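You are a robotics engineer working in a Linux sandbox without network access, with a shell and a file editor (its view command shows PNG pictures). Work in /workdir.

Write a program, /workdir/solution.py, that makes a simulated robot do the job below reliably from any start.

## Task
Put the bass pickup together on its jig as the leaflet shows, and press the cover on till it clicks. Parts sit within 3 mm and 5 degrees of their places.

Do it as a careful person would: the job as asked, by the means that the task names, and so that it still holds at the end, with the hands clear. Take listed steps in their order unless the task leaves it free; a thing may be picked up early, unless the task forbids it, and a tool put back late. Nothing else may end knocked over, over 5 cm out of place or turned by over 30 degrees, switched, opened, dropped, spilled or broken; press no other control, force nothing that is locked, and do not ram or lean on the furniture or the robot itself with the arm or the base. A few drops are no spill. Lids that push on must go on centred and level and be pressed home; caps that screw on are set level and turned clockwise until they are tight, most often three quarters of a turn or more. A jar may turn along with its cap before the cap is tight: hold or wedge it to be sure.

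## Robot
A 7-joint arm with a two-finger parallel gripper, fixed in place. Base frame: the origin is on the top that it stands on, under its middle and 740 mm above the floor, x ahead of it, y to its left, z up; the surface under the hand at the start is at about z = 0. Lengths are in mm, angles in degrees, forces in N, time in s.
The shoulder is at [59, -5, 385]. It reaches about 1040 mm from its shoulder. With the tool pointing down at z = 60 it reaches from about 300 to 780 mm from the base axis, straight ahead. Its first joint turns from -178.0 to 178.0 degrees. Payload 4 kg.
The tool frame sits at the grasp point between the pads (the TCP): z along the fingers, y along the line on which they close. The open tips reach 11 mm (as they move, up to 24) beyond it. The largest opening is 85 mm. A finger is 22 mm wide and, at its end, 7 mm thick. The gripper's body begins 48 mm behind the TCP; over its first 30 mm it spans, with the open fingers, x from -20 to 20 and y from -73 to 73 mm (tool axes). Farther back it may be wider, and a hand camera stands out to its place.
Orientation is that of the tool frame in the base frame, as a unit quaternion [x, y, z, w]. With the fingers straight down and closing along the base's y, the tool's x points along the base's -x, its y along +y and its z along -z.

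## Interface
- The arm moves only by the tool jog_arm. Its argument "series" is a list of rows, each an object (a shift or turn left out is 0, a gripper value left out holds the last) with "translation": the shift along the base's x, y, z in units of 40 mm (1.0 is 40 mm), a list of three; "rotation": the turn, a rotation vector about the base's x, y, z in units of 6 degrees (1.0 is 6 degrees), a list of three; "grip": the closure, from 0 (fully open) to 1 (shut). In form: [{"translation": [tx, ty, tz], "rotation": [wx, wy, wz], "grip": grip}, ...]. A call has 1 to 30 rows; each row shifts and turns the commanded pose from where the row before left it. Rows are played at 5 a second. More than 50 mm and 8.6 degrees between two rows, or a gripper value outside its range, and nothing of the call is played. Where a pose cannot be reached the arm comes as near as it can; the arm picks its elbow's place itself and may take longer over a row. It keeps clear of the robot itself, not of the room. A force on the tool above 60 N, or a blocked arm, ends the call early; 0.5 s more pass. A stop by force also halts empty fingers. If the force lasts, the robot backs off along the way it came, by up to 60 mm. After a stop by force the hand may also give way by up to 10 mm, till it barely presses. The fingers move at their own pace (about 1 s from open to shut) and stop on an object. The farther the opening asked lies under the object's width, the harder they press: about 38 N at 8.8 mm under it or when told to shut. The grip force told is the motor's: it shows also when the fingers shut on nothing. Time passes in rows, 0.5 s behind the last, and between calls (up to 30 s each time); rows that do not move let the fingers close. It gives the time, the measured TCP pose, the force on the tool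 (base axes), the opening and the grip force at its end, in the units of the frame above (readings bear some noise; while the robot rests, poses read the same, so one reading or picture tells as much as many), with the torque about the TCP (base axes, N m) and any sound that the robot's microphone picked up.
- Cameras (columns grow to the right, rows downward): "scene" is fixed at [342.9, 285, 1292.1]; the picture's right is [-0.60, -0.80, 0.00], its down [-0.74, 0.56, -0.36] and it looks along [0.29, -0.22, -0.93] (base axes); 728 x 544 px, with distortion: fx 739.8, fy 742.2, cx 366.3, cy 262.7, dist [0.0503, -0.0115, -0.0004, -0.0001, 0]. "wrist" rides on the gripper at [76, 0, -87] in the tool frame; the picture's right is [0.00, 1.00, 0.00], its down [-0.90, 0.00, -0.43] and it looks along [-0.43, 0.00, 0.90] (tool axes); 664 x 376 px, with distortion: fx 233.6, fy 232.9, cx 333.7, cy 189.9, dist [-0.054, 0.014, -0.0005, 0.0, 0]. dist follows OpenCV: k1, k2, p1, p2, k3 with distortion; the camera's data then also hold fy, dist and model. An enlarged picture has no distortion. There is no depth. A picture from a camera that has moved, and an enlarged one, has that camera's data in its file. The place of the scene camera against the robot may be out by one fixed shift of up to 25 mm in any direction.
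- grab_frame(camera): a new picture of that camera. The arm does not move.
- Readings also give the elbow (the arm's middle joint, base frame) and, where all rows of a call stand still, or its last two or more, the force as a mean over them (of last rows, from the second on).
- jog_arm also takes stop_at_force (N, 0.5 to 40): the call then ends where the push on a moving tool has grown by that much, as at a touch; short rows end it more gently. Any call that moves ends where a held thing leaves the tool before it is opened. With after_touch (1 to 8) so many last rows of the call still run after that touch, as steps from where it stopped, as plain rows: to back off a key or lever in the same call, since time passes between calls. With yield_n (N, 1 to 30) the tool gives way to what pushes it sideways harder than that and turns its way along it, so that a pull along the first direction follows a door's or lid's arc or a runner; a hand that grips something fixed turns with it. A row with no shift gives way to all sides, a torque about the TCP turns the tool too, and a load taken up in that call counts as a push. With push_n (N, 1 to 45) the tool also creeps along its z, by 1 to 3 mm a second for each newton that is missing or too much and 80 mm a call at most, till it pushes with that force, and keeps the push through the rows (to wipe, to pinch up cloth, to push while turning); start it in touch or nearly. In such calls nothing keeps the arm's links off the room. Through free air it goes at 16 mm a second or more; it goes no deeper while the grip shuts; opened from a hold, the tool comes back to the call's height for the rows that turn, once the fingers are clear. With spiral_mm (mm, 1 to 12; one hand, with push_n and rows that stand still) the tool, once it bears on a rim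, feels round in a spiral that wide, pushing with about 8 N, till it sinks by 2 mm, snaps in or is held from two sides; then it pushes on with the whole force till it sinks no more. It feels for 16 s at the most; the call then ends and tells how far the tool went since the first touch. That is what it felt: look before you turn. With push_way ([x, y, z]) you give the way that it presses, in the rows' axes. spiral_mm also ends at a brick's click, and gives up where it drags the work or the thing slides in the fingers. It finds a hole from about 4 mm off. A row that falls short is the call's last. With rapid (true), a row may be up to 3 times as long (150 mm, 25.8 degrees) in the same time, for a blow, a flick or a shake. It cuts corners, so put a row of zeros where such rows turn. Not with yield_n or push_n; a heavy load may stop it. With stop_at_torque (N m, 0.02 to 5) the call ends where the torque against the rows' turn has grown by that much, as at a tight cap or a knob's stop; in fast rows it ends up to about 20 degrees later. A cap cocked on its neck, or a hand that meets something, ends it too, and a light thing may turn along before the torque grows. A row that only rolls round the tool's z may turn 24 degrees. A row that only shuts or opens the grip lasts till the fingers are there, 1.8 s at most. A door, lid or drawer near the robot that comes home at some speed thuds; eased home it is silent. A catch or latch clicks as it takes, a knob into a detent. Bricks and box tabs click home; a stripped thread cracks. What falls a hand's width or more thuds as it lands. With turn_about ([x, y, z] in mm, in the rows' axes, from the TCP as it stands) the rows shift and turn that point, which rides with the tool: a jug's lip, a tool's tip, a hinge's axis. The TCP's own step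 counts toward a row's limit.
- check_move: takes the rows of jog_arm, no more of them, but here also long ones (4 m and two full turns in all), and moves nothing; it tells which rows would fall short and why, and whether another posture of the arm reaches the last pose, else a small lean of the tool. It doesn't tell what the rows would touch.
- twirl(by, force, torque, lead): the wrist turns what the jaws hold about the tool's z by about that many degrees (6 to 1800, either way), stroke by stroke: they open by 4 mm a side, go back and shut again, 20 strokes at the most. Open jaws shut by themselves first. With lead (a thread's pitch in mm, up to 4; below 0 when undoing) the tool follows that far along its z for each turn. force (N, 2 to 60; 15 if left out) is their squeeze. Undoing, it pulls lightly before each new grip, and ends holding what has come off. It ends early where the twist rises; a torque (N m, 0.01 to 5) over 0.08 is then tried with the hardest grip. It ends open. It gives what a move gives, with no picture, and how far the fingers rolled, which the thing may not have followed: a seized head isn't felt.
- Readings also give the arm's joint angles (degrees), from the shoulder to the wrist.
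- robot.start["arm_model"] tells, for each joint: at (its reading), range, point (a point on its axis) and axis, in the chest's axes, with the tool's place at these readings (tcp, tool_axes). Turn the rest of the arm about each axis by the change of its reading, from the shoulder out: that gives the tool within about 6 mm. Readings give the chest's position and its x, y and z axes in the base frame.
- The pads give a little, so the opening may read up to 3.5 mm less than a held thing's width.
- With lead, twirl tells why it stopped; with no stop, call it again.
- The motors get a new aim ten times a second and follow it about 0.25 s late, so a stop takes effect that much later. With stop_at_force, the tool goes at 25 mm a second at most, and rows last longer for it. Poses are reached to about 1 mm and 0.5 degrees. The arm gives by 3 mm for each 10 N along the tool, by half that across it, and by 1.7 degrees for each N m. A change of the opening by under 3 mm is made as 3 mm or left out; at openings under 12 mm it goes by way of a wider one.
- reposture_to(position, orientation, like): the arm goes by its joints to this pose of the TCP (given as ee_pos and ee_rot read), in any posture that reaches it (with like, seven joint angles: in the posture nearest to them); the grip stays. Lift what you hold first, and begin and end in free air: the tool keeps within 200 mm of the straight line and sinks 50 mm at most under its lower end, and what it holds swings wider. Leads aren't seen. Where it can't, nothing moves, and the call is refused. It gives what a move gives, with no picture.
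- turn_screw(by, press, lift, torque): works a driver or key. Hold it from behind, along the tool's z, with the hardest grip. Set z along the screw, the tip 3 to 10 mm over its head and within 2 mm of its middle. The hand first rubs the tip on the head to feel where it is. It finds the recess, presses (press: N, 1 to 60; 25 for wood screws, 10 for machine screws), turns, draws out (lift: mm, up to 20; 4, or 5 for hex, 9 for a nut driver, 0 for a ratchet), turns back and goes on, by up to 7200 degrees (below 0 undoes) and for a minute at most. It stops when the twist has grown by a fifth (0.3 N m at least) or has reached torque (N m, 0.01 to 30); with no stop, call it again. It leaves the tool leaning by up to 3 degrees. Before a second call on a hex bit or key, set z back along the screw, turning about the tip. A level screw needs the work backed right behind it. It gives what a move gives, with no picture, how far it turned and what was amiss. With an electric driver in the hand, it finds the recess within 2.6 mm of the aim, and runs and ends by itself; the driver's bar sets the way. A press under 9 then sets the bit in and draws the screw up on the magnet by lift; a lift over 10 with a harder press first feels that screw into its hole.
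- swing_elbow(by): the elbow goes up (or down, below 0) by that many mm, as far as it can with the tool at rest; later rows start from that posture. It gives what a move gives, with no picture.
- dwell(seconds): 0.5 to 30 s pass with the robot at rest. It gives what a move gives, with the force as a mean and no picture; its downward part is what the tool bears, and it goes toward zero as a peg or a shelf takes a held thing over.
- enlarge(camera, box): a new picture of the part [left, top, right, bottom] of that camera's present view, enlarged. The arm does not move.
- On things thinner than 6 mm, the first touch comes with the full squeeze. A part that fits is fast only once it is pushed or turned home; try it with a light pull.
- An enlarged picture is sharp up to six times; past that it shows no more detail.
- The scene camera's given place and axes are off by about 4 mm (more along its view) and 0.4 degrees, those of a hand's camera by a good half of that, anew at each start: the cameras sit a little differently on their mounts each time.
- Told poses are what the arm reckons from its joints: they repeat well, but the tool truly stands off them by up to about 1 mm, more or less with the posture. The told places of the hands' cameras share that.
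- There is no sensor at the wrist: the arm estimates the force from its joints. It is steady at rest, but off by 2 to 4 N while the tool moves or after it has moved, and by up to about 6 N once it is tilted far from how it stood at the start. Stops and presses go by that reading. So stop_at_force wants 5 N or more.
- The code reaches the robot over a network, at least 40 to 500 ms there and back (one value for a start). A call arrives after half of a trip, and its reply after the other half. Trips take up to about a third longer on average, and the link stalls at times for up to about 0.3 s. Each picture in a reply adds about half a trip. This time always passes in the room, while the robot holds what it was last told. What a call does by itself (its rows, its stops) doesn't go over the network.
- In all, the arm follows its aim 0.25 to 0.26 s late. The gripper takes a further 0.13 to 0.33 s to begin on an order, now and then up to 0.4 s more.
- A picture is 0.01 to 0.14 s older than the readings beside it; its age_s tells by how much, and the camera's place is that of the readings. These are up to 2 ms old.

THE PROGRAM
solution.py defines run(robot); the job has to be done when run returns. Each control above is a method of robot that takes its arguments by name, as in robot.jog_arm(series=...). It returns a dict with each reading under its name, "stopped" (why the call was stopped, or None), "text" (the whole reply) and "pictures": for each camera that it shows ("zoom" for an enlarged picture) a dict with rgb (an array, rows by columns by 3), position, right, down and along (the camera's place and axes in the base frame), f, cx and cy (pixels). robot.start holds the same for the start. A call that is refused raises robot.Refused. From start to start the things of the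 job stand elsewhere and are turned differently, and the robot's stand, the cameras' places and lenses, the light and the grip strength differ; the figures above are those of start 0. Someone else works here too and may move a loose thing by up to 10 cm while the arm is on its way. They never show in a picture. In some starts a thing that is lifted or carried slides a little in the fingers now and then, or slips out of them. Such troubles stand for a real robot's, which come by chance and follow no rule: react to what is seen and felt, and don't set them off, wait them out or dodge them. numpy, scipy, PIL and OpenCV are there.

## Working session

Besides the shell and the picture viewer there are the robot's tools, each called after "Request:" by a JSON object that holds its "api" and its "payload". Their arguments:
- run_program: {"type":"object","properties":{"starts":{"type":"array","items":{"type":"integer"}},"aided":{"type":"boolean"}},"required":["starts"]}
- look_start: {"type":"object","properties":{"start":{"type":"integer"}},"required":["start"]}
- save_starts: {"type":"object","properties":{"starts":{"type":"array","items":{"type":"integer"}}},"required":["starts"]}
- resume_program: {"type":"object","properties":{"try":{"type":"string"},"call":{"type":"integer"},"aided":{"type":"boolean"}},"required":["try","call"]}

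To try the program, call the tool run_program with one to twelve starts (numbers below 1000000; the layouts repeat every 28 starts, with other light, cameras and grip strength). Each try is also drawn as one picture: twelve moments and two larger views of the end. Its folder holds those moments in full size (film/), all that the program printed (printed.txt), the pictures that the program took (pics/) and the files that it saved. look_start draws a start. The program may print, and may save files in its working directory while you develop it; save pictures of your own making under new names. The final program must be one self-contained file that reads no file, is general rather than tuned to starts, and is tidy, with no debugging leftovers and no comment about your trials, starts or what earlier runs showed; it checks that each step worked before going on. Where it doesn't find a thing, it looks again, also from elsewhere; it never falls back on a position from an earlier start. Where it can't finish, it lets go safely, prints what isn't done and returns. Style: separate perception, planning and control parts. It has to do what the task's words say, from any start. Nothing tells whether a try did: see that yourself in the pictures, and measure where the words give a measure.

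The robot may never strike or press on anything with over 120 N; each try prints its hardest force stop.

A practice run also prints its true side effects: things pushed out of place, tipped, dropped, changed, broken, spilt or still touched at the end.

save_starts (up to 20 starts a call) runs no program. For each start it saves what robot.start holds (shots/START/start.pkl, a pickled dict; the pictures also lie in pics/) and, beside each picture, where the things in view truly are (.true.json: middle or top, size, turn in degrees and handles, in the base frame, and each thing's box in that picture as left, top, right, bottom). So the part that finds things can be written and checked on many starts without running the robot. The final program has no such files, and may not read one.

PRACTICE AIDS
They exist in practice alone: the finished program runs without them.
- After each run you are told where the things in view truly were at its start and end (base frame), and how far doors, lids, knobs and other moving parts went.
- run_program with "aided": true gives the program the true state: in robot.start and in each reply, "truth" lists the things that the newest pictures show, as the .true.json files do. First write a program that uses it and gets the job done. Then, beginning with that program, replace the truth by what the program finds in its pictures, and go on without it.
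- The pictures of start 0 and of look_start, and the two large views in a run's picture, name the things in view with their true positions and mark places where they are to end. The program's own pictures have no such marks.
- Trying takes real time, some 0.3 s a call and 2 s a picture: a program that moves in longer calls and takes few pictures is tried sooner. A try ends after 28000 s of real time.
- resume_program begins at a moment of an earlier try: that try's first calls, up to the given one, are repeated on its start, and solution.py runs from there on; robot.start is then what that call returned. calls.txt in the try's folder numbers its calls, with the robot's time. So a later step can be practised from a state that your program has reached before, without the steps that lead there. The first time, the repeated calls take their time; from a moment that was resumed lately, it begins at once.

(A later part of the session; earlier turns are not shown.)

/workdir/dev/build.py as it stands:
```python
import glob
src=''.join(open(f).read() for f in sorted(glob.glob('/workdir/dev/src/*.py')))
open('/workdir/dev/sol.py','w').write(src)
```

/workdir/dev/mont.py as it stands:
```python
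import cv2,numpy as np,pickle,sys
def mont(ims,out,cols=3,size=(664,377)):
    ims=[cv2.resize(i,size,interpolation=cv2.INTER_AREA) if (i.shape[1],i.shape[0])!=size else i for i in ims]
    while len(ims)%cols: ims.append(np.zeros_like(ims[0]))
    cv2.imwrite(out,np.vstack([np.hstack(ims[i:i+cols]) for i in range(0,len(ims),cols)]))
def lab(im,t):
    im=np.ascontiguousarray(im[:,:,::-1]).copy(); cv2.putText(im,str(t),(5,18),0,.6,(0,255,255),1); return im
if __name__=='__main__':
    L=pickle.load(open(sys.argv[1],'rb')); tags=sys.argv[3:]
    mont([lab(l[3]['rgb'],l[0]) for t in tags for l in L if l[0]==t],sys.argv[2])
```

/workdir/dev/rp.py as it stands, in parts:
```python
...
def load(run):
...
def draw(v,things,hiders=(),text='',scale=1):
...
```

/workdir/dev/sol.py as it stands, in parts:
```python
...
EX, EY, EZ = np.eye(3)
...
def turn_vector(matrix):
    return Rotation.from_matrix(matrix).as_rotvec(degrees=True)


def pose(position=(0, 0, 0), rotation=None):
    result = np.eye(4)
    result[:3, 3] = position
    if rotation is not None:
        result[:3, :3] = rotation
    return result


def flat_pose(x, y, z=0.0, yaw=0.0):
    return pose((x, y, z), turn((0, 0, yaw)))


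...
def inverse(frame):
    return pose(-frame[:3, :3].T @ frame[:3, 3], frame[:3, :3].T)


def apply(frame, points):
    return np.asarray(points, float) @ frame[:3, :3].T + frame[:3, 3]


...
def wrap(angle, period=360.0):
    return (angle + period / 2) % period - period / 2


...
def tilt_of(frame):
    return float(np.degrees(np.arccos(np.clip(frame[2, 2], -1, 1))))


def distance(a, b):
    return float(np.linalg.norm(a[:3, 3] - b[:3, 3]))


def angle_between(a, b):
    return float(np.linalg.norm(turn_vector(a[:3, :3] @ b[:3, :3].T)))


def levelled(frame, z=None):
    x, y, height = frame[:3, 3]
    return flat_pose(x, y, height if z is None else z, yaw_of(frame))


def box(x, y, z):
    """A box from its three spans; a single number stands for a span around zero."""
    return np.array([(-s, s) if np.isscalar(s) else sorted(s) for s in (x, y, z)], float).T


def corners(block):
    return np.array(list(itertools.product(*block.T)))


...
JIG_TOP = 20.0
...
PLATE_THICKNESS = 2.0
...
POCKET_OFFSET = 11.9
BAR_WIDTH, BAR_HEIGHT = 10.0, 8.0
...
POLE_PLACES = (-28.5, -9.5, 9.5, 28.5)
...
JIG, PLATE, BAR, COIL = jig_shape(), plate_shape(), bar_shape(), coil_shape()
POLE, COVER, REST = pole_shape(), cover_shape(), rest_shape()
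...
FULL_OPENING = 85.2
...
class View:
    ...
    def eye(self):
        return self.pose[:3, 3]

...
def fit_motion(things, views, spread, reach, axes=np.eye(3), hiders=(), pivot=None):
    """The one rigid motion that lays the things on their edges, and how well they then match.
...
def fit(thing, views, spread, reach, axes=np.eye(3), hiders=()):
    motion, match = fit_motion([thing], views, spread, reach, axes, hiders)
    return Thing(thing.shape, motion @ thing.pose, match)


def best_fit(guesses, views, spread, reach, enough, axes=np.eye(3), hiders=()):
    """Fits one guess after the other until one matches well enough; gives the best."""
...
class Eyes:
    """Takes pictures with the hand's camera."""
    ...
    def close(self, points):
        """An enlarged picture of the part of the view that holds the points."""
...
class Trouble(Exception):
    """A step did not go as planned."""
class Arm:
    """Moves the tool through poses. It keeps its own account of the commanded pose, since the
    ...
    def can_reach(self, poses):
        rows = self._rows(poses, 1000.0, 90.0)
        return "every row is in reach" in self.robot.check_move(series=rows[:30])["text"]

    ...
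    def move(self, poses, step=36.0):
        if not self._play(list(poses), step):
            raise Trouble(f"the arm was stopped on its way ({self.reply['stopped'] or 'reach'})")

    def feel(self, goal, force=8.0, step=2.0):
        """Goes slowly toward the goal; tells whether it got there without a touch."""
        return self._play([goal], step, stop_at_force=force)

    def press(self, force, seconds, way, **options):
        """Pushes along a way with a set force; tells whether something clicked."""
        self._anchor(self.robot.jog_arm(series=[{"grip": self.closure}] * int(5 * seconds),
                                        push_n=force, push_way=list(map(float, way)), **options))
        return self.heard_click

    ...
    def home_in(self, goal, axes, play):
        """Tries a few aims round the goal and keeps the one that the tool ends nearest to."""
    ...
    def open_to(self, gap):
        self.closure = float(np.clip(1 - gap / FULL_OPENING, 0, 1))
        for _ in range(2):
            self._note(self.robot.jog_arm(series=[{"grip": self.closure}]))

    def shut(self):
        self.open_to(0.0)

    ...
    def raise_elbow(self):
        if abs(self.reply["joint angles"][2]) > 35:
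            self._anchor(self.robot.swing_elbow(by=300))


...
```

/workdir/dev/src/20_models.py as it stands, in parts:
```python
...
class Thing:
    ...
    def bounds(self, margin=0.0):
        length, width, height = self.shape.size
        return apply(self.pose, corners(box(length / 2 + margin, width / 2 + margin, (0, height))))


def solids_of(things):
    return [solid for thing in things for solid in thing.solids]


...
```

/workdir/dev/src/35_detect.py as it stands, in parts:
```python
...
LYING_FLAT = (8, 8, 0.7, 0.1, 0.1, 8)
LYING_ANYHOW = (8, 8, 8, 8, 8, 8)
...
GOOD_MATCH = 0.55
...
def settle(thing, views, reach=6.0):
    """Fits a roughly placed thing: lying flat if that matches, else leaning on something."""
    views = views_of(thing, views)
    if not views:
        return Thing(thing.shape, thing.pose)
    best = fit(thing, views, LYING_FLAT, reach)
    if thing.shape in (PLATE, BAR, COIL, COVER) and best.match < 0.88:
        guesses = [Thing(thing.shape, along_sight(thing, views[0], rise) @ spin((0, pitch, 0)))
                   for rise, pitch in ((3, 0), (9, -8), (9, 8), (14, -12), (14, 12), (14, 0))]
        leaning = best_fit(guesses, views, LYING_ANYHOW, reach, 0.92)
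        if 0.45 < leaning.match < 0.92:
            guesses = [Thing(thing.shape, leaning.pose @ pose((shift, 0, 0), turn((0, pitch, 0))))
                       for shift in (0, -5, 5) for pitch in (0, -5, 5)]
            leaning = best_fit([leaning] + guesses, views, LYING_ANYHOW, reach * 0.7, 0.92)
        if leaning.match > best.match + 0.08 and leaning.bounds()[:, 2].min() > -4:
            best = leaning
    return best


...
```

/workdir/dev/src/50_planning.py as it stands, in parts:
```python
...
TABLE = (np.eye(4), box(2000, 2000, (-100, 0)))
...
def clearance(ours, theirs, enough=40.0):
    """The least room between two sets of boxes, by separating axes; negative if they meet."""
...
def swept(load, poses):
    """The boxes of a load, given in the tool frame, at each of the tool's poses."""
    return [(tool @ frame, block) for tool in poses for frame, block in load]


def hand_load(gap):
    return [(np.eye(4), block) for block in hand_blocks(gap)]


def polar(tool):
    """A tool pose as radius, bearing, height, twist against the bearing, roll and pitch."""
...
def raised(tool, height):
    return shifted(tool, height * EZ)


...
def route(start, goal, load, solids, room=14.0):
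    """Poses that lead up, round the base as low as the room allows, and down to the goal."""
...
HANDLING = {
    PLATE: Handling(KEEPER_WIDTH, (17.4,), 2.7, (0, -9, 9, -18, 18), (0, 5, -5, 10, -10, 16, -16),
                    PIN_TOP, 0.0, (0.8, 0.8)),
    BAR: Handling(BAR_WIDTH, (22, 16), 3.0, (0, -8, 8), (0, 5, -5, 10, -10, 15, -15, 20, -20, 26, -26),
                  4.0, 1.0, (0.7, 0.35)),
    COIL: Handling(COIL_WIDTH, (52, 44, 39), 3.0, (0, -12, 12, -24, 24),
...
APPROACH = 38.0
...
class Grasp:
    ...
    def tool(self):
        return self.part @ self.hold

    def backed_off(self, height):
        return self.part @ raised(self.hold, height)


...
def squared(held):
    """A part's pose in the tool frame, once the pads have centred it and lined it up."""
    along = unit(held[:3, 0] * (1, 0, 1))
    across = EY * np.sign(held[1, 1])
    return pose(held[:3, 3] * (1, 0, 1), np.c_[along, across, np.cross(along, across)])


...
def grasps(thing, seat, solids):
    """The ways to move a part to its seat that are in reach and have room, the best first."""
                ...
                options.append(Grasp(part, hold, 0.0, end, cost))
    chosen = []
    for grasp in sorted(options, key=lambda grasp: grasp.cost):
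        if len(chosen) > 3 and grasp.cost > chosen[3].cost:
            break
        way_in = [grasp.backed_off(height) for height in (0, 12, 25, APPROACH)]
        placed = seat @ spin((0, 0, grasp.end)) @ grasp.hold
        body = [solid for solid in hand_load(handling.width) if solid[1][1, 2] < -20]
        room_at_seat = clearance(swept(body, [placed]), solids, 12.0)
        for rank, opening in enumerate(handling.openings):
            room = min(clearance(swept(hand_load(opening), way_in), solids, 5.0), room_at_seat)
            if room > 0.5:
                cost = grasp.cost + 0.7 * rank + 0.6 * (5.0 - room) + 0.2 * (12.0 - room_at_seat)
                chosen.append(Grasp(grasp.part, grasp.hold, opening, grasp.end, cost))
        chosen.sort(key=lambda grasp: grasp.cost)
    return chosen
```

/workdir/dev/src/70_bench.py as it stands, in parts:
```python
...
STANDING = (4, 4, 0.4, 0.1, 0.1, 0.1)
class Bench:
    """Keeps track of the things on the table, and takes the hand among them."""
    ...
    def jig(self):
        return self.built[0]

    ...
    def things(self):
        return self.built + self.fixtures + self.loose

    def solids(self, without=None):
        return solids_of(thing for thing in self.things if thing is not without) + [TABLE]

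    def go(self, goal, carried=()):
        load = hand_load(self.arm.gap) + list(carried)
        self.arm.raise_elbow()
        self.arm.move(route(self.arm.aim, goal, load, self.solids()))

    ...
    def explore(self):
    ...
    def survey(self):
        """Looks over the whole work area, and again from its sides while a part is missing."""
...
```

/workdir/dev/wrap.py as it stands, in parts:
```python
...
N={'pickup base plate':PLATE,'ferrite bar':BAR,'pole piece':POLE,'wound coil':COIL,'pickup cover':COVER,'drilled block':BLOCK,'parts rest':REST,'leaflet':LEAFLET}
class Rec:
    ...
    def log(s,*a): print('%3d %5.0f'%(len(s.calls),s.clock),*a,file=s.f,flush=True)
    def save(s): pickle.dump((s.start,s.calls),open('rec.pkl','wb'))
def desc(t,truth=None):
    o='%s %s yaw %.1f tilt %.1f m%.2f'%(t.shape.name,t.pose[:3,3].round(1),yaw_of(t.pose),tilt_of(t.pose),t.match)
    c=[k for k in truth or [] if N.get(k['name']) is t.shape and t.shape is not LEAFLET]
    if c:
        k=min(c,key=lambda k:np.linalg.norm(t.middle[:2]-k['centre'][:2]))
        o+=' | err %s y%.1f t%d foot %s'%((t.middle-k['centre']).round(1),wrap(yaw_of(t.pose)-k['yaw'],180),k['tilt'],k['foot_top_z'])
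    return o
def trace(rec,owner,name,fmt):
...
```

```bash
cd /workdir; python3 - <<'E'
p='dev/src/35_detect.py'; s=open(p).read()
s=s.replace("and best.match < 0.88:","and best.match < 0.82:").replace("best.match + 0.08 and","best.match + 0.12 and")
open(p,'w').write(s)
p='dev/src/50_planning.py'; s=open(p).read()
s=s.replace('''        room_at_seat = clearance(swept(body, [placed]), solids, 12.0)
''','''        room_at_seat = min(clearance(swept(body, [placed]), solids, 12.0),
                           clearance(swept(hand_load(FULL_OPENING), way_in[-1:]), solids, 12.0))
''')
open(p,'w').write(s)
p='dev/src/70_bench.py'; s=open(p).read()
s+='''
    def look_again(self, part):
        """Measures a loose part from close by; gives None if it is no longer there."""
        views, others = [self.eyes.close(part.bounds(10))], self.solids(without=part)
        if part.shape is POLE:
            seen = fit(part, views, STANDING, 4.0, hiders=others)
        else:
            seen = fit(Thing(part.shape, levelled(part.pose)), views, LYING_FLAT, 4.0, hiders=others)
            if seen.match < 0.9 or tilt_of(part.pose) > 1:
                leaning = best_fit([part, seen], views, LYING_ANYHOW, 4.0, 0.9, hiders=others)
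                seen = leaning if leaning.match > seen.match + 0.04 else seen
        return seen if seen.match > GOOD_MATCH else None

    def measure_work(self, view, hiders):
        """Moves the jig and all that is on it to where a close view shows them."""
        motion, match = fit_motion(self.built, [view], (2, 2, 1.5, 0.3, 0.3, 0.5), 3.0, hiders=hiders)
        if match > 0.4:
            for thing in self.built:
                thing.pose = motion @ thing.pose
        return match
'''
open(p,'w').write(s)
E
cat > dev/src/80_job.py <<'E'


# ======================================================================================
# The job: the steps of the leaflet
# ======================================================================================

@dataclass(frozen=True)
class Step:
    """A part and its place on something that is already built."""

    title: str
    shape: Shape
    base: Shape
    place: tuple


STEPS = [
    Step("base plate on the jig", PLATE, JIG, (0, 0, JIG_TOP)),
    Step("first ferrite bar", BAR, PLATE, (0, -POCKET_OFFSET, PLATE_THICKNESS)),
    Step("second ferrite bar", BAR, PLATE, (0, POCKET_OFFSET, PLATE_THICKNESS)),
    Step("coil on its posts", COIL, PLATE, (0, 0, PLATE_THICKNESS + BAR_HEIGHT)),
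    *[Step(f"pole piece {number}", POLE, COIL, (x, 0, -BAR_HEIGHT))
      for number, x in enumerate(POLE_PLACES, 1)],
    Step("cover pressed on", COVER, COIL, (0, 0, -BAR_HEIGHT)),
]
IN_HAND = (3, 0.3, 3, 0.5, 6, 0.5)


class Job:
    def __init__(self, robot):
        self.arm = Arm(robot)
        self.eyes = Eyes(robot, self.arm)
        self.bench = Bench(self.arm, self.eyes)
        self.held = None     # the part in the hand, with its pose in the tool frame
        self.to_do = list(STEPS)

    def seat(self, step):
        base = next(thing for thing in self.bench.built if thing.shape is step.base)
        return base.pose @ pose(step.place)

    def assemble(self):
        self.bench.explore()
        while self.to_do:
            self.install(self.to_do[0])
            self.to_do.pop(0)
        self.arm.move([raised(self.arm.aim, 120)])

    def install(self, step):
        grasp = self.fetch(step)
        self.set_in(step, grasp.end)
        self.let_go()
        if not self.check(step, grasp.end):
            raise Trouble("not seated")

    def choose(self, step):
        options = [(grasp, part) for part in self.bench.loose if part.shape is step.shape
                   for grasp in grasps(part, self.seat(step), self.bench.solids(without=part))[:4]]
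        for grasp, part in sorted(options, key=lambda option: option[0].cost):
            way = route(self.arm.aim, grasp.backed_off(APPROACH), hand_load(FULL_OPENING),
                        self.bench.solids())
            if self.arm.can_reach(way[1:-3:max(len(way) // 8, 1)] + way[-2:] + [grasp.tool]):
                return grasp, part
        raise Trouble(f"no way to take a {step.shape.name}")

    def fetch(self, step):
        arm, bench, width = self.arm, self.bench, HANDLING[step.shape].width
        for _ in range(4):
            arm.raise_elbow()
            grasp, part = self.choose(step)
            bench.go(grasp.backed_off(APPROACH))
            seen = bench.look_again(part)
            if seen is None:
                bench.survey()
                continue
            motion = seen.pose @ inverse(part.pose)
            moved = distance(seen.pose, part.pose) > 4 or angle_between(seen.pose, part.pose) > 4
            part.pose, grasp.part = seen.pose, motion @ grasp.part
            if not moved:
                break
        else:
            raise Trouble(f"the {step.shape.name} could not be found")
        arm.open_to(grasp.opening)
        arm.move([grasp.backed_off(APPROACH - 10)])
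        arm.feel(grasp.tool, step=4.0)
        if distance(arm.tool, grasp.tool) > 2.5:
            raise Trouble("the fingers met something on their way down")
        arm.shut()
        if not width - 4 < arm.gap < width + 2:
            raise Trouble(f"the fingers did not close on the {step.shape.name}")
        self.held = Thing(step.shape, squared(inverse(arm.tool) @ grasp.part))
        bench.loose.remove(part)
        arm.move([raised(arm.aim, 20)], step=12.0)
        return grasp

    def look_at_hold(self):
        """Measures the part in the hand and the work under it in one picture."""
        part = Thing(self.held.shape, self.arm.tool @ self.held.pose)
        view = self.eyes.close(np.vstack([part.bounds(8), self.bench.jig.bounds(4)]))
        part = fit(Thing(part.shape, view.tool @ self.held.pose), [view], IN_HAND, 3.0, view.tool[:3, :3])
        if part.shape is not POLE:
            self.held = Thing(part.shape, inverse(view.tool) @ part.pose, part.match)
        self.bench.measure_work(view, part.solids)
        return part

    def set_in(self, step, end):
        arm, handling = self.arm, HANDLING[step.shape]

        def tool_at(height):
            return self.seat(step) @ flat_pose(0, 0, height, end) @ inverse(self.held.pose)

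        self.bench.go(tool_at(handling.entry + 7), self.held.solids)
        for _ in range(3):
            self.look_at_hold()
            arm.home_in(tool_at(handling.entry + 3), self.seat(step)[:3, :3], handling.play)
            arm.feel(raised(arm.aim, tool_at(handling.drop - 0.5)[2, 3] - arm.tool[2, 3]))
            height = arm.tool[2, 3] - tool_at(0)[2, 3]
            if step.shape is COVER and height < 6:
                arm.press(30, 3, -EZ)
                return
            if height < handling.drop + 1.5:
                return
            arm.move([tool_at(handling.entry + 7)], step=10.0)
        raise Trouble(f"the {step.shape.name} does not go in")

    def let_go(self):
        self.arm.open_to(HANDLING[self.held.shape].openings[-1])
        self.held = None
        self.arm.move([raised(self.arm.aim, 35)], step=12.0)
        self.arm.open_to(FULL_OPENING)

    def check(self, step, end):
        part = Thing(step.shape, self.seat(step))
        view = self.eyes.close(self.bench.jig.bounds(2))
        self.bench.measure_work(view, part.solids)
        seat = self.seat(step)
        spread = (0.3, 0.3, 4, 0.1, 0.1, 0.1) if step.shape is POLE else (2, 2, 2, 2, 2, 2)
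        part = fit(Thing(step.shape, seat), [view], spread, 3.0, hiders=solids_of(self.bench.built))
        self.bench.built.append(Thing(step.shape, seat))
        return distance(part.pose, seat) < 2 and angle_between(part.pose, seat) < 3


def run(robot):
    job = Job(robot)
    job.assemble()
E
cat >> dev/wrap.py <<'E'
def tpose(k,shape):
    return flat_pose(k['centre'][0],k['centre'][1],k['foot_top_z'][0],k['yaw'])
def rel(p): return '%s r%s'%(p[:3,3].round(2),turn_vector(p[:3,:3]).round(1))
def instrument(rec):
    J=lambda: rec.job
    trace(rec,Eyes,'calibrate',lambda r,e: 'match %.2f %s'%(r,rel(inverse(e.told_mount)@e.mount))+(np.save('mount.npy',e.mount) or ''))
    trace(rec,Bench,'survey',lambda r,b,*a,**k: ' '.join('%s(%d,%d,%d t%d m%.2f)'%(t.shape.name[:4],*t.pose[:3,3],tilt_of(t.pose),t.match) for t in b.things))
    trace(rec,Bench,'look_again',lambda r,b,p,*a: 'GONE' if r is None else desc(r,rec.truth)+' moved %.1f'%distance(r.pose,p.pose))
    trace(rec,Job,'choose',lambda r,j,s,*a: '%s cost %.1f open %d polar %s hold %s'%(s.title,r[0].cost,r[0].opening,polar(r[0].tool).round(),r[0].hold[:3,3].round(1)))
    trace(rec,Arm,'shut',lambda r,a: 'gap %.1f force %s'%(a.gap,a.reply['finger_force']))
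    trace(rec,Arm,'feel',lambda r,a,g,*x,**k: '%s off %s F %s gap %.1f'%(r,(a.tool[:3,3]-g[:3,3]).round(1),a.reply['wrist_force'],a.gap))
    trace(rec,Arm,'press',lambda r,a,*x,**k: '%s z %.1f F %s'%(r,a.tool[2,3],a.reply['wrist_force']))
    trace(rec,Arm,'home_in',lambda r,a,g,ax,p: 'err %s'%((a.tool[:3,3]-g[:3,3])@ax).round(2))
    def ff(r,things,views,*a,**k):
        if len(views)==1 and views[0].focal>240 and hasattr(views[0],'tool') and things[0].shape.name!='pads':
            rec.fits.append((len(rec.calls),[(t.shape.name,r[0]@t.pose) for t in things],k.get('hiders',a[3] if len(a)>3 else ())))
            c=things[0].middle; ax=a[2] if len(a)>2 else np.eye(3)
            return '%s m%.2f d%s r%s'%(things[-1].shape.name[-5:]+'*%d'%len(things),r[1],((apply(r[0],c)-c)@ax).round(2),(turn_vector(r[0][:3,:3])@ax).round(1))
    rec.fits=[]
    trace(rec,sol,'fit_motion',ff)
    trace(rec,Job,'install',lambda r,j,s: 'DONE '+s.title+' '+' '.join('%s%s'%(k['name'].split()[-1][:3],k['foot_top_z']) for k in rec.truth or [] if np.hypot(*(j.bench.jig.pose[:2,3]-k['centre'][:2]))<45))
def main(robot):
    rec=Rec(robot); instrument(rec)
    try: sol.run(rec)
    except Exception: rec.log(traceback.format_exc()); print('CRASH')
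    rec.save(); pickle.dump(rec.fits,open('fits.pkl','wb'))
E
cat > solution.py <<'E'
import sys; sys.path.insert(0,'/workdir/dev')
import wrap
def run(robot): wrap.main(robot)
E
python3 dev/build.py; python3 - <<'E'
import sys; sys.path.insert(0,'/workdir/dev')
from rp import *
import json
for s in range(14):
    th=json.load(open(glob.glob(f'/workdir/shots/{s}/pics/*scene.true.json')[0]))['things']
    T=[Thing(N[t['name']],tpose(t,0)) for t in th if t['name'] in N and t['name']!='leaflet']
    o='';t0=time.time()
    for t in T:
        if t.shape in HANDLING:
            g=grasps(t,flat_pose(600,-90,22,0),solids_of(x for x in T if x is not t)+[TABLE])
            o+=' %s'%t.shape.name[:4]+(':NONE' if not g else '%.1f[%d %d %d %d]'%(g[0].cost,*polar(g[0].tool)[[0,3,4,5]].round()))
    print(s,round(time.time()-t0,1),o)
E
```

```text
0 1.9  base1.4[654 42 0 0] ferr1.5[741 -6 0 5] ferr1.5[746 -9 0 5] pole0.0[380 -1 0 0] pole0.0[558 -7 0 0] pole0.0[509 -5 0 0] pole0.0[636 0 0 0] coil0.5[511 73 0 0] cove0.2[352 55 0 0]
1 1.8  base1.7[652 -65 0 0] ferr1.1[612 36 0 0] ferr1.1[589 33 0 0] pole0.0[259 7 0 0] pole0.0[357 5 0 0] pole0.0[355 2 0 0] pole0.0[444 -7 0 0] coil0.0[391 -9 0 0] cove0.3[263 -58 0 0]
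2 1.5  base1.5[628 -52 0 0] ferr1.7[771 4 0 10] ferr1.7[770 1 0 10] pole0.0[334 -3 0 0] pole0.0[500 -2 0 0] pole0.0[488 2 0 0] pole0.0[417 3 0 0] coil0.0[525 -9 0 0] cove0.0[344 10 0 0]
3 2.3  base3.9[540 -43 0 0] ferr0.0[664 -21 0 0] ferr0.0[680 -24 0 0] pole0.0[504 -7 0 0] pole0.0[272 -3 0 0] pole0.0[389 -5 0 0] pole0.0[554 1 0 0] coil2.5[504 -36 0 0] cove0.6[363 77 0 0]
4 1.8  base2.0[583 78 0 0] ferr3.2[794 -4 0 15] ferr3.2[797 -7 0 15] pole0.0[693 -2 0 0] pole0.0[288 -4 0 0] pole0.0[335 -3 0 0] pole0.0[315 2 0 0] coil0.0[389 -31 0 0] cove0.0[446 -17 0 0]
5 2.1  base1.9[540 -75 0 0] ferr1.0[650 4 0 0] ferr1.0[648 1 0 0] pole0.0[463 -7 0 0] pole1.1[242 5 0 -5] pole0.0[530 2 0 0] pole1.1[250 -5 0 -5] coil0.0[424 8 0 0] cove0.2[282 51 0 0]
6 1.6  base1.4[668 -30 0 0] ferr3.2[782 -3 0 15] ferr3.2[785 -6 0 15] pole0.0[403 -4 0 0] pole0.0[278 -3 0 0] pole0.0[456 -6 0 0] pole0.0[564 -4 0 0] coil0.4[576 67 0 0] cove0.2[371 -53 0 0]
7 1.2  base1.8[615 -71 0 0] ferr1.5[743 8 0 5] ferr0.8[746 5 0 5] pole0.0[648 2 0 0] pole0.0[260 1 0 0] pole0.0[401 -6 0 0] pole0.0[464 3 0 0] coil0.4[510 68 0 0] cove2.2[238 58 0 -5]
8 1.0  base1.4[529 41 0 0] ferr1.7[765 18 0 10] ferr1.7[754 15 0 10] pole0.0[319 -2 0 0] pole0.0[267 1 0 0] pole0.0[613 2 0 0] pole0.0[635 -5 0 0] coil0.0[475 11 0 0] cove0.0[425 -17 0 0]
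9 0.9  base1.3[634 -15 0 0] ferr2.5[782 -3 0 15] ferr2.5[785 -6 0 15] pole0.0[262 1 0 0] pole0.0[595 -1 0 0] pole0.0[307 -5 0 0] pole0.0[499 -5 0 0] coil0.0[473 26 0 0] cove0.0[261 -31 0 0]
10 1.2  base1.3[634 16 0 0] ferr3.2[793 1 0 15] ferr3.2[793 -1 0 15] pole0.0[521 -6 0 0] pole0.0[470 7 0 0] pole0.0[386 1 0 0] pole0.0[453 -4 0 0] coil0.1[561 -38 0 0] cove0.6[351 -74 0 0]
11 1.5  base1.6[687 55 0 0] ferr2.4[763 -32 0 10] ferr3.4[789 -34 0 20] pole0.0[445 -2 0 0] pole0.0[583 6 0 0] pole0.0[576 -6 0 0] pole0.0[349 7 0 0] coil0.2[250 -49 0 0] cove0.0[408 -4 0 0]
12 1.1  base1.6[570 60 0 0] ferr0.8[732 4 0 5] ferr0.8[730 1 0 5] pole0.0[462 0 0 0] pole0.0[490 -7 0 0] pole0.0[404 2 0 0] pole0.0[487 0 0 0] coil0.1[348 -34 0 0] cove0.0[458 26 0 0]
13 1.5  base:NONE ferr1.1[665 -38 0 0] ferr1.1[691 -40 0 0] pole0.0[413 -3 0 0] pole0.0[503 -5 0 0] pole0.0[438 7 0 0] pole0.0[523 -1 0 0] coil0.1[546 34 0 0] cove0.0[594 22 0 0]
```

Request:
{"api": "run_program", "payload": {"starts": [5], "aided": true}}

```text
start 5: the program ran to its end; ended at 170 s after 104 calls; force stops 0; side effects: none; picture: runs/008_start5/film.png
truly, at the start (base frame, mm): pickup base plate middle [400.0, -419.0, 9.0], turned 54.0 degrees; ferrite bar middle [491.0, -486.0, 18.0], turned 136.0 degrees; ferrite bar middle [519.0, -457.0, 18.0], turned 136.0 degrees; pole piece middle [295.0, -399.0, 13.0], turned 143.0 degrees; pole piece middle [168.0, -214.0, 13.0], turned -28.0 degrees; pole piece middle [461.0, -347.0, 13.0], turned 126.0 degrees; pole piece middle [124.0, -239.0, 13.0], turned 160.0 degrees; wound coil middle [326.0, -330.0, 7.0], turned -43.0 degrees; pickup cover middle [25.0, -280.0, 12.0], turned -46.0 degrees; drilled block middle [240.0,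 -205.0, 7.0], turned 135.0 degrees; leaflet middle [163.0, -607.0, 133.0], turned 144.0 degrees; parts rest middle [480.0, -496.0, 8.0], turned 136.0 degrees
truly, at the end (base frame, mm): pickup base plate middle [251.0, -449.0, 29.0], turned 135.0 degrees; ferrite bar middle [260.0, -441.0, 26.0], turned 135.0 degrees; pole piece middle [295.0, -399.0, 13.0], turned 143.0 degrees; pole piece middle [168.0, -214.0, 13.0], turned -28.0 degrees; pole piece middle [461.0, -347.0, 13.0], turned 126.0 degrees; pole piece middle [124.0, -239.0, 13.0], turned 160.0 degrees; wound coil middle [251.0, -448.0, 38.0], turned -45.0 degrees; pickup cover middle [25.0, -280.0, 12.0], turned -46.0 degrees; leaflet middle [163.0, -607.0, 133.0], turned 144.0 degrees; parts rest middle [480.0, -496.0, 8.0], turned 136.0 degrees; drilled block middle [240.0, -205.0, 7.0], turned 135.0 degrees
CRASH
```

```bash
cd /workdir; cat runs/008*/log.txt | tr -s ' ' | cut -c1-330
```

```text
 4 12 calibrate match 1.00 [ 1.24 1.39 -0.34] r[-0. -0.2 -0.2]
 20 48 fit_motion piece*1 m0.78 d[-1.01 0.7 0.02] r[ 0. -0. -0.]
 22 51 fit_motion piece*1 m0.83 d[-1.61 0.02 0.04] r[-0. -0. 0.]
 24 56 fit_motion piece*1 m0.80 d[-1.52 1.47 0.03] r[-0. -0. 0.]
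 26 60 fit_motion piece*1 m0.61 d[-1.33 0.6 0.02] r[-0. -0. 0.]
 26 60 survey jig(253,-450,0 t0 m0.83) leaf(206,-519,1 t63 m0.75) part(483,-497,0 t0 m0.78) dril(243,-206,0 t0 m0.65) base(401,-421,0 t0 m0.92) coil(327,-332,0 t0 m0.67) cove(27,-280,0 t0 m0.74) ferr(520,-459,13 t0 m0.95) ferr(492,-488,14 t0 m0.85) pole(296,-400,0 t0 m0.78) pole(168,-215,0 t0 m0.83) pole(461,-347,0 t0 m0.80) pol
 27 60 choose base plate on the jig cost 1.9 open 17 polar [543. -51. 27. -76. 0. -0.] hold [ 0. 0. 27.2]
 29 66 fit_motion plate*1 m1.00 d[-1.71 0.92 0.41] r[ 0. -0. -0.1]
 29 66 look_again base plate [ 400.2 -420.4 0.5] yaw 53.2 tilt 0.0 m1.00 | err [ 0.2 -1.4 -5.5] y-0.8 t0 foot [0.0, 17.0] moved 2.0
 33 72 feel True off [ 0.2 -1.8 0.4] F [0.6, -0.9, 1.9] gap 18.0
 35 74 shut gap 12.7 force 39.9
 38 81 fit_motion plate*1 m0.76 d[ 0.07 0.07 -0.99] r[-0. 1.3 0.1]
 38 81 fit_motion jig*1 m1.00 d[-2.35 0.59 0.53] r[-0. -0. -0.2]
 40 83 home_in err [ 0.71 0.13 -0.69]
 41 85 feel True off [ 0.7 -1.7 0.4] F [0.7, -2.6, 2.5] gap 12.7
 47 92 fit_motion jig*1 m0.99 d[ 0.39 0.19 -0.05] r[-0.1 -0.1 -0.1]
 47 92 fit_motion plate*1 m0.87 d[0.1 0.43 1. ] r[-0.8 -0.7 0.1]
 47 92 install DONE base plate on the jig pla[20.0, 37.0]
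 48 92 choose first ferrite bar cost 1.0 open 22 polar [652. -48. 42. 5. 0. 0.] hold [ 0. 0. 27.5]
 50 96 fit_motion e bar*1 m0.97 d[-1.93 1.76 -0.17] r[-0. -0. -1.]
 50 96 look_again ferrite bar [ 490.5 -486.3 13.9] yaw 135.4 tilt 0.0 m0.97 | err [-0.5 -0.3 -0.1] y-0.6 t0 foot [14.0, 22.0] moved 2.6
 54 103 feel True off [ 0.6 -1.8 -0.1] F [0.2, -0.8, 0.6] gap 21.7
 56 105 shut gap 9.9 force 40.2
 59 110 fit_motion e bar*1 m0.48 d[ 0.04 -0.05 -0.39] r[-0. 0.3 -0.2]
 59 110 fit_motion plate*2 m0.88 d[-0.09 -0.16 0.05] r[-0. 0. -0.]
 61 112 home_in err [-0.2 -0.07 -0.14]
 62 114 feel True off [ 0.8 -1.1 0.4] F [0.1, 0.5, 1.6] gap 9.9
 68 121 fit_motion plate*2 m0.87 d[ 0.16 -0.03 -0.24] r[ 0. -0.1 0.1]
 68 121 fit_motion e bar*1 m0.76 d[ 0.86 -0.7 0.1 ] r[0.6 0.5 0.6]
 68 121 install DONE first ferrite bar pla[20.0, 37.0] bar[22.0, 30.0]
 69 121 choose second ferrite bar cost 1.1 open 22 polar [651. -45. 41. 1. -0. -0.] hold [ 0. 0. 27.5]
 71 125 fit_motion e bar*1 m0.99 d[-2.13 1.89 -0.11] r[ 0. -0. -0.5]
 71 125 look_again ferrite bar [ 518.5 -457.6 13.8] yaw 135.4 tilt 0.0 m0.99 | err [-0.5 -0.6 -0.2] y-0.6 t0 foot [14.0, 22.0] moved 2.9
 75 131 feel True off [ 0.6 -1. -0.7] F [0.4, -1.0, 0.3] gap 21.7
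 77 134 shut gap 9.9 force 39.8
 80 139 fit_motion e bar*1 m0.73 d[-0.24 0.14 0.4 ] r[ 0. -0.3 -0.1]
 80 139 fit_motion e bar*3 m0.81 d[-0.16 -0.05 0.13] r[ 0.1 -0.1 0. ]
 82 141 home_in err [ 0.09 0.08 -0.27]
 83 143 EVENT jog_arm {'stop_at_force': 8.0} | stopped in row 5: the force on the tool changed by as much as was asked; the commanded pose now lies on the row's line, as far along as the tool got | clock: 142.9 ee_pos: [243.6, -458.7, 52.7] ee_rot: [0.924, -0.383, 0.004, -0.007] wrist_force: [-0.6, -0.8, 1.6] wrist_torque: [0.25
 83 143 feel False off [ 0.4 -1. 2.3] F [-0.6, -0.8, 1.6] gap 9.9
 85 144 fit_motion e bar*1 m0.89 d[-0.63 0.28 1.09] r[ 0. -1.3 0. ]
 85 144 fit_motion e bar*3 m0.82 d[-0.39 -0.16 0.22] r[ 0.1 -0.1 0.1]
 86 145 home_in err [-0.05 0.08 0.21]
 87 147 feel True off [-0.2 -0.3 0.3] F [0.7, -0.6, -0.1] gap 9.9
 93 153 fit_motion e bar*3 m0.91 d[ 0.33 0.04 -0.51] r[ 0.1 -0.1 -0.1]
 93 153 fit_motion e bar*1 m0.54 d[ 0.87 -0.05 -0.39] r[-0.2 -0.2 1.1]
 93 153 install DONE second ferrite bar pla[20.0, 37.0] bar[22.0, 30.0] bar[22.0, 32.0]
 94 153 choose coil on its posts cost 0.0 open 52 polar [427. -51. 27. 8. -0. 0.] hold [ 0. 0. 26.5]
 96 157 fit_motion coil*1 m0.95 d[-1.43 1.37 -0.11] r[ 0. 0. -0.3]
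 96 157 look_again coil [ 326. -331. -0.1] yaw 136.4 tilt 0.0 m0.95 | err [ 0. -1. -0.3] y-0.6 t0 foot [0.0, 14.0] moved 2.0
100 163 feel True off [ 0.2 -0.3 0.2] F [-1.1, -0.8, 2.1] gap 52.1
102 166 shut gap 31.9 force 39.8
104 170 EVENT jog_arm {} | stopped in row 12: the held thing left the tool; the commanded pose is now the measured one | clock: 169.9 ee_pos: [250.2, -450.4, 71.1] ee_rot: [0.923, -0.384, 0.004, -0.004] wrist_force: [0.2, -1.7, 1.1] wrist_torque: [0.17, 0.1, -0.01] finger_gap: 0.0 finger_force: 5.8 joint angles: [-64.8, 50.9, 4.
104 170 install TROUBLE the arm was stopped on its way (stopped in row 12: the held thing left the tool; the commanded pose is now the measured one)
104 170 Traceback (most recent call last):
 File "/workdir/dev/wrap.py", line 66, in main
 try: sol.run(rec)
 ~~~~~~~^^^^^
 File "/workdir/dev/sol.py", line 1431, in run
 job.assemble()
 ~~~~~~~~~~~~^^
 File "/workdir/dev/sol.py", line 1331, in assemble
 self.install(self.to_do[0])
 ~~~~~~~~~~~~^^^^^^^^^^^^^^^
 File "/workdir/dev/wrap.py", line 35, in g
 try: r=f(*a,**k)
 ~^^^^^^^^
 File "/workdir/dev/sol.py", line 1337, in install
 self.set_in(step, grasp.end)
 ~~~~~~~~~~~^^^^^^^^^^^^^^^^^
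 File "/workdir/dev/sol.py", line 1398, in set_in
 self.bench.go(tool_at(handling.entry + 7), self.held.solids)
 ~~~~~~~~~~~~~^^^^^^^^^^^^^^^^^^^^^^^^^^^^^^^^^^^^^^^^^^^^^^^
 File "/workdir/dev/sol.py", line 1197, in go
 self.arm.move(route(self.arm.aim, goal, load, self.solids()))
 ~~~~~~~~~~~~~^^^^^^^^^^^^^^^^^^^^^^^^^^^^^^^^^^^^^^^^^^^^^^^^
 File "/workdir/dev/sol.py", line 1117, in move
 raise Trouble(f"the arm was stopped on its way ({self.reply['stopped'] or 'reach'})")
sol.Trouble: the arm was stopped on its way (stopped in row 12: the held thing left the tool; the commanded pose is now the measured one)
```

```bash
cd /workdir; cat > dev/show.py <<'E'
import sys; sys.path.insert(0,'/workdir/dev')
from rp import *
run=sys.argv[1]; V,T,calls=load(run); F=pickle.load(open(glob.glob(f'/workdir/runs/{run}*')[0]+'/fits.pkl','rb'))
SH={s.name:s for s in(JIG,PLATE,BAR,COIL,POLE,COVER,REST,BLOCK)}
ims=[]
for a in sys.argv[2:]:
    i=int(a.rstrip('r')); v=V[i]; v.rgb=(np.clip(v.rgb,0,255)/255)**.7*255
    last={}
    for c,th,h in F:
        if c==i and not a.endswith('r'): last[(len(th),th[0][0])]=th
    ims.append(draw(v,[Thing(SH[n],p) for th in last.values() for n,p in th],text=a))
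mont(ims,'/workdir/v/a.png',cols=min(3,len(ims)) if len(ims)!=4 else 2)
E
python3 dev/show.py 008 38 59 80 85 68 93; python3 - <<'E'
import sys; sys.path.insert(0,'/workdir/dev')
from rp import *
V,T,calls=load('008')
p=None
for i,(n,k,r) in enumerate(calls[:66],1):
    if n=='jog_arm' and p is not None:
        p=p+np.sum([x.get('translation',[0,0,0]) for x in k['series']],0)*40
        print(i,len(k['series']),list(k)[1:],(r['ee_pos']-p).round(1),end='; ')
    elif n in('reposture_to','swing_elbow'): p=np.array(r['ee_pos']); print(n,end=' ')
E
```

```text
reposture_to 3 12 [] [-0.4  0.  -0.4]; 5 6 [] [-0.4  0.  -0.4]; 7 19 [] [0.3 0.3 0. ]; 9 8 [] [-0.4  0.2  0.6]; 11 14 [] [ 0.2 -0.6 -0. ]; 13 11 [] [ 0.4 -0.6 -0.3]; 15 11 [] [ 0.3 -1.1 -0.7]; 17 11 [] [ 0.3 -1.6 -0.2]; 19 15 [] [-0.1 -1.6  0.2]; 21 13 [] [-0.4 -1.6 -0.5]; 23 17 [] [ 0.3 -0.8 -0.6]; 25 18 [] [ 0.2 -0.9  0.2]; 28 20 [] [ 0.2 -1.1 -0.9]; 30 1 [] [ 0.1 -1.1 -0.8]; 31 1 [] [ 0.1 -1.1 -0.8]; 32 2 [] [-0.1 -0.8 -0.1]; 33 9 ['stop_at_force'] [ 0.2 -1.8  0.4]; 34 1 [] [ 0.3 -1.5 -0.4]; 35 1 [] [ 0.4 -1.6 -0.4]; 36 3 [] [-0.5 -1.1 -0.3]; 37 22 [] [-0.1 -1.2 -0.7]; 39 2 [] [ 1.2 -1.9 -0.7]; 40 2 [] [ 0.5 -1.3 -0.7]; 41 7 ['stop_at_force'] [ 0.7 -1.7  0.4]; 42 1 [] [ 0.7 -1.8  0.1]; 43 1 [] [ 0.7 -1.8  0.1]; 44 4 [] [ 0.6 -0.9 -0.1]; 45 1 [] [ 0.6 -0.9 -0.3]; 46 1 [] [ 0.6 -0.9 -0.3]; 49 14 [] [ 0.3 -0.9 -0.4]; 51 1 [] [ 0.4 -0.9 -0.3]; 52 1 [] [ 0.4 -0.9 -0.3]; 53 2 [] [ 0.3 -1.1 -0.4]; 54 9 ['stop_at_force'] [ 0.6 -1.8 -0.1]; 55 1 [] [ 0.6 -1.9  0.1]; 56 1 [] [ 0.6 -1.9  0.1]; 57 3 [] [-0.  -1.7 -0.4]; 58 14 [] [ 0.5 -1.4 -0.6]; 60 2 [] [ 0.7 -1.4 -0.4]; 61 2 [] [ 0.8 -1.3 -0.1]; 62 5 ['stop_at_force'] [ 0.8 -1.1  0.4]; 63 1 [] [ 1.2 -1.3  0.4]; 64 1 [] [ 1.2 -1.4  0.4]; 65 4 [] [ 0.5 -1.  -0.4]; 66 1 [] [ 0.5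 -1.  -0.7]; 
```

View /workdir/v/a.png

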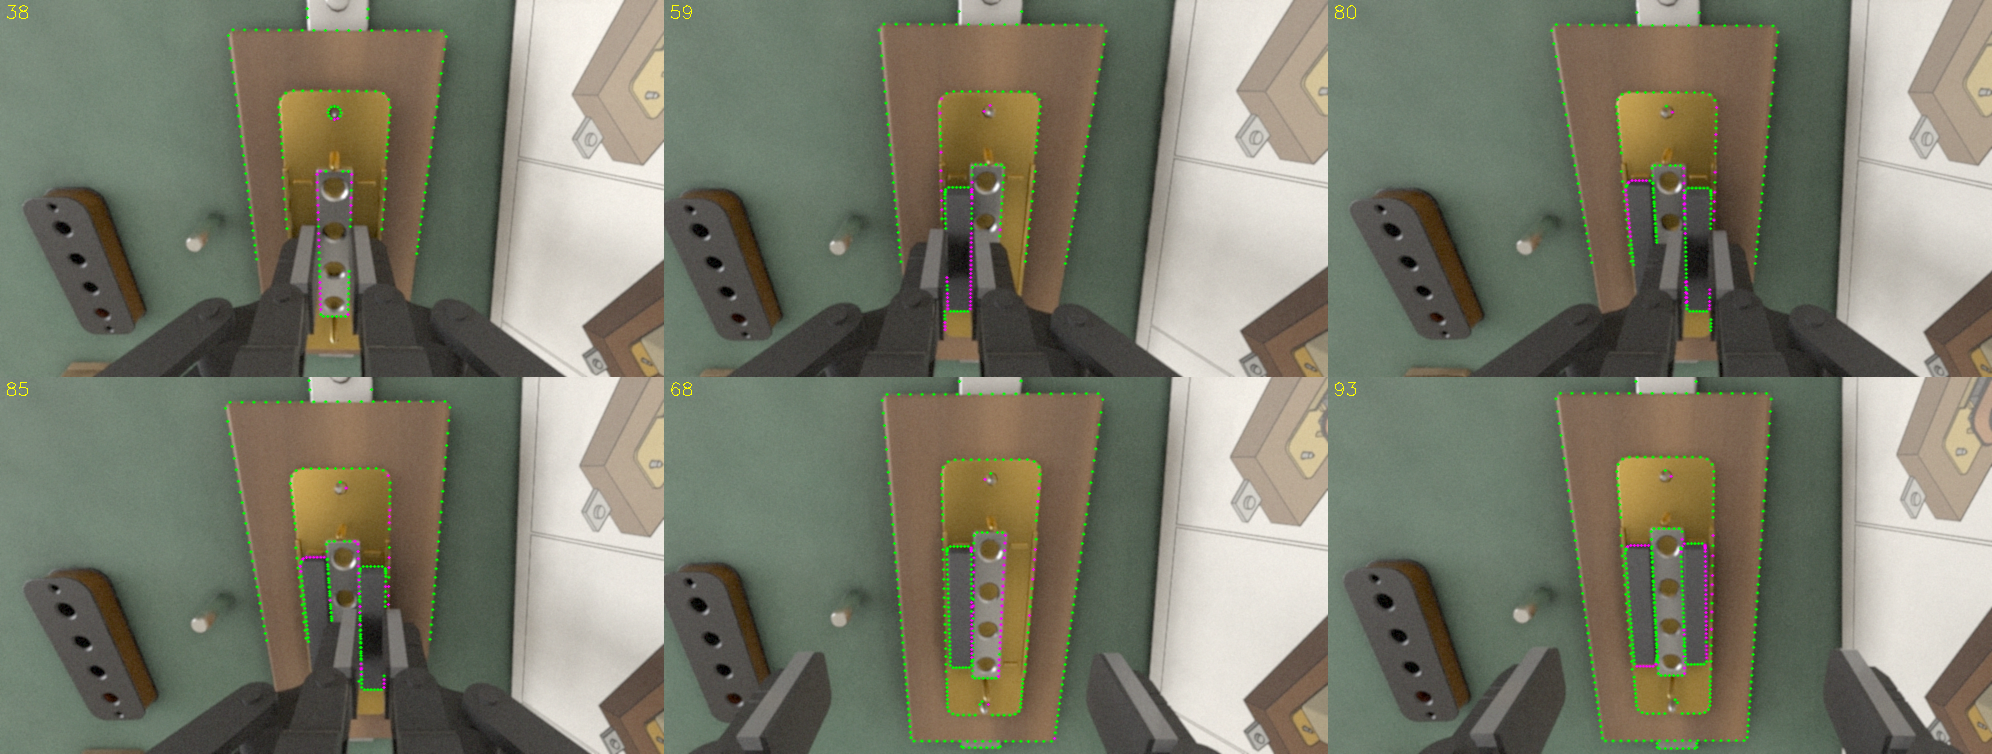

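```bash
cd /workdir; cp solution.py dev/sol_wrap.py; cat > solution.py <<'E'
import sys; sys.path.insert(0,'/workdir/dev')
from wrap import *
def run(robot):
    rec=Rec(robot)
    st=pickle.load(open('/workdir/runs/008_start5/rec.pkl','rb'))[0]
    arm=Arm(rec); arm.closure=1.0
    class R: start=st
    eyes=Eyes(R,Arm(R)); eyes.arm=arm; eyes.robot=rec; eyes.mount=np.load('/workdir/runs/008_start5/mount.npy')
    def z(x,y,h): eyes.close(apply(arm.tool,corners(box(x,y,h))))
    z((-32,40),15,(18,40)); z((5,40),15,(18,40)); z((-32,-10),10,(18,30))
    arm.move([raised(arm.aim,-6)]); z((-32,40),15,(18,34))
    arm.feel(raised(arm.aim,-5)); z((-32,40),15,(18,30)); z((5,40),15,(18,30))
    rec.save()
E
```

```text
(no output)
```

Request:
{"api": "resume_program", "payload": {"try": "008_start5", "call": 79, "aided": true}}

```text
start 5: the program ran to its end; ended at 143 s after 8 calls; force stops 0; side effects: pk plate is still touched; pk magnet1 is still touched; picture: runs/009_start5/film.png
truly, at the start (base frame, mm): pickup base plate middle [400.0, -419.0, 9.0], turned 54.0 degrees; ferrite bar middle [491.0, -486.0, 18.0], turned 136.0 degrees; ferrite bar middle [519.0, -457.0, 18.0], turned 136.0 degrees; pole piece middle [295.0, -399.0, 13.0], turned 143.0 degrees; pole piece middle [168.0, -214.0, 13.0], turned -28.0 degrees; pole piece middle [461.0, -347.0, 13.0], turned 126.0 degrees; pole piece middle [124.0, -239.0, 13.0], turned 160.0 degrees; wound coil middle [326.0, -330.0, 7.0], turned -43.0 degrees; pickup cover middle [25.0, -280.0, 12.0], turned -46.0 degrees; drilled block middle [240.0, -205.0, 7.0], turned 135.0 degrees; leaflet middle [163.0, -607.0, 133.0], turned 144.0 degrees; parts rest middle [480.0, -496.0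, 8.0], turned 136.0 degrees
truly, at the end (base frame, mm): pickup base plate middle [251.0, -449.0, 29.0], turned 135.0 degrees; ferrite bar middle [260.0, -441.0, 26.0], turned 135.0 degrees; ferrite bar middle [244.0, -459.0, 28.0], turned 135.0 degrees; pole piece middle [295.0, -399.0, 13.0], turned 143.0 degrees; pole piece middle [168.0, -214.0, 13.0], turned -28.0 degrees; pole piece middle [461.0, -347.0, 13.0], turned 126.0 degrees; pole piece middle [124.0, -239.0, 13.0], turned 160.0 degrees; wound coil middle [326.0, -330.0, 7.0], turned -43.0 degrees; pickup cover middle [25.0, -280.0, 12.0], turned -46.0 degrees; leaflet middle [163.0, -607.0, 133.0], turned 144.0 degrees; parts rest middle [480.0, -496.0, 8.0], turned 136.0 degrees; drilled block middle [240.0, -205.0, 7.0], turned 135.0 degrees
```

```bash
cd /workdir; ls runs | tail -2; python3 - <<'E'
import sys; sys.path.insert(0,'/workdir/dev')
from rp import *
st,calls=pickle.load(open(glob.glob('/workdir/runs/009*')[0]+'/rec.pkl','rb'))
mont([lab(((r['pictures']['zoom']['rgb']/255)**.7*255).astype(np.uint8),r['pictures']['zoom']['f']) for n,k,r in calls if n=='enlarge'],'v/a.png')
E
```

```text
008_start5
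009_start5
```

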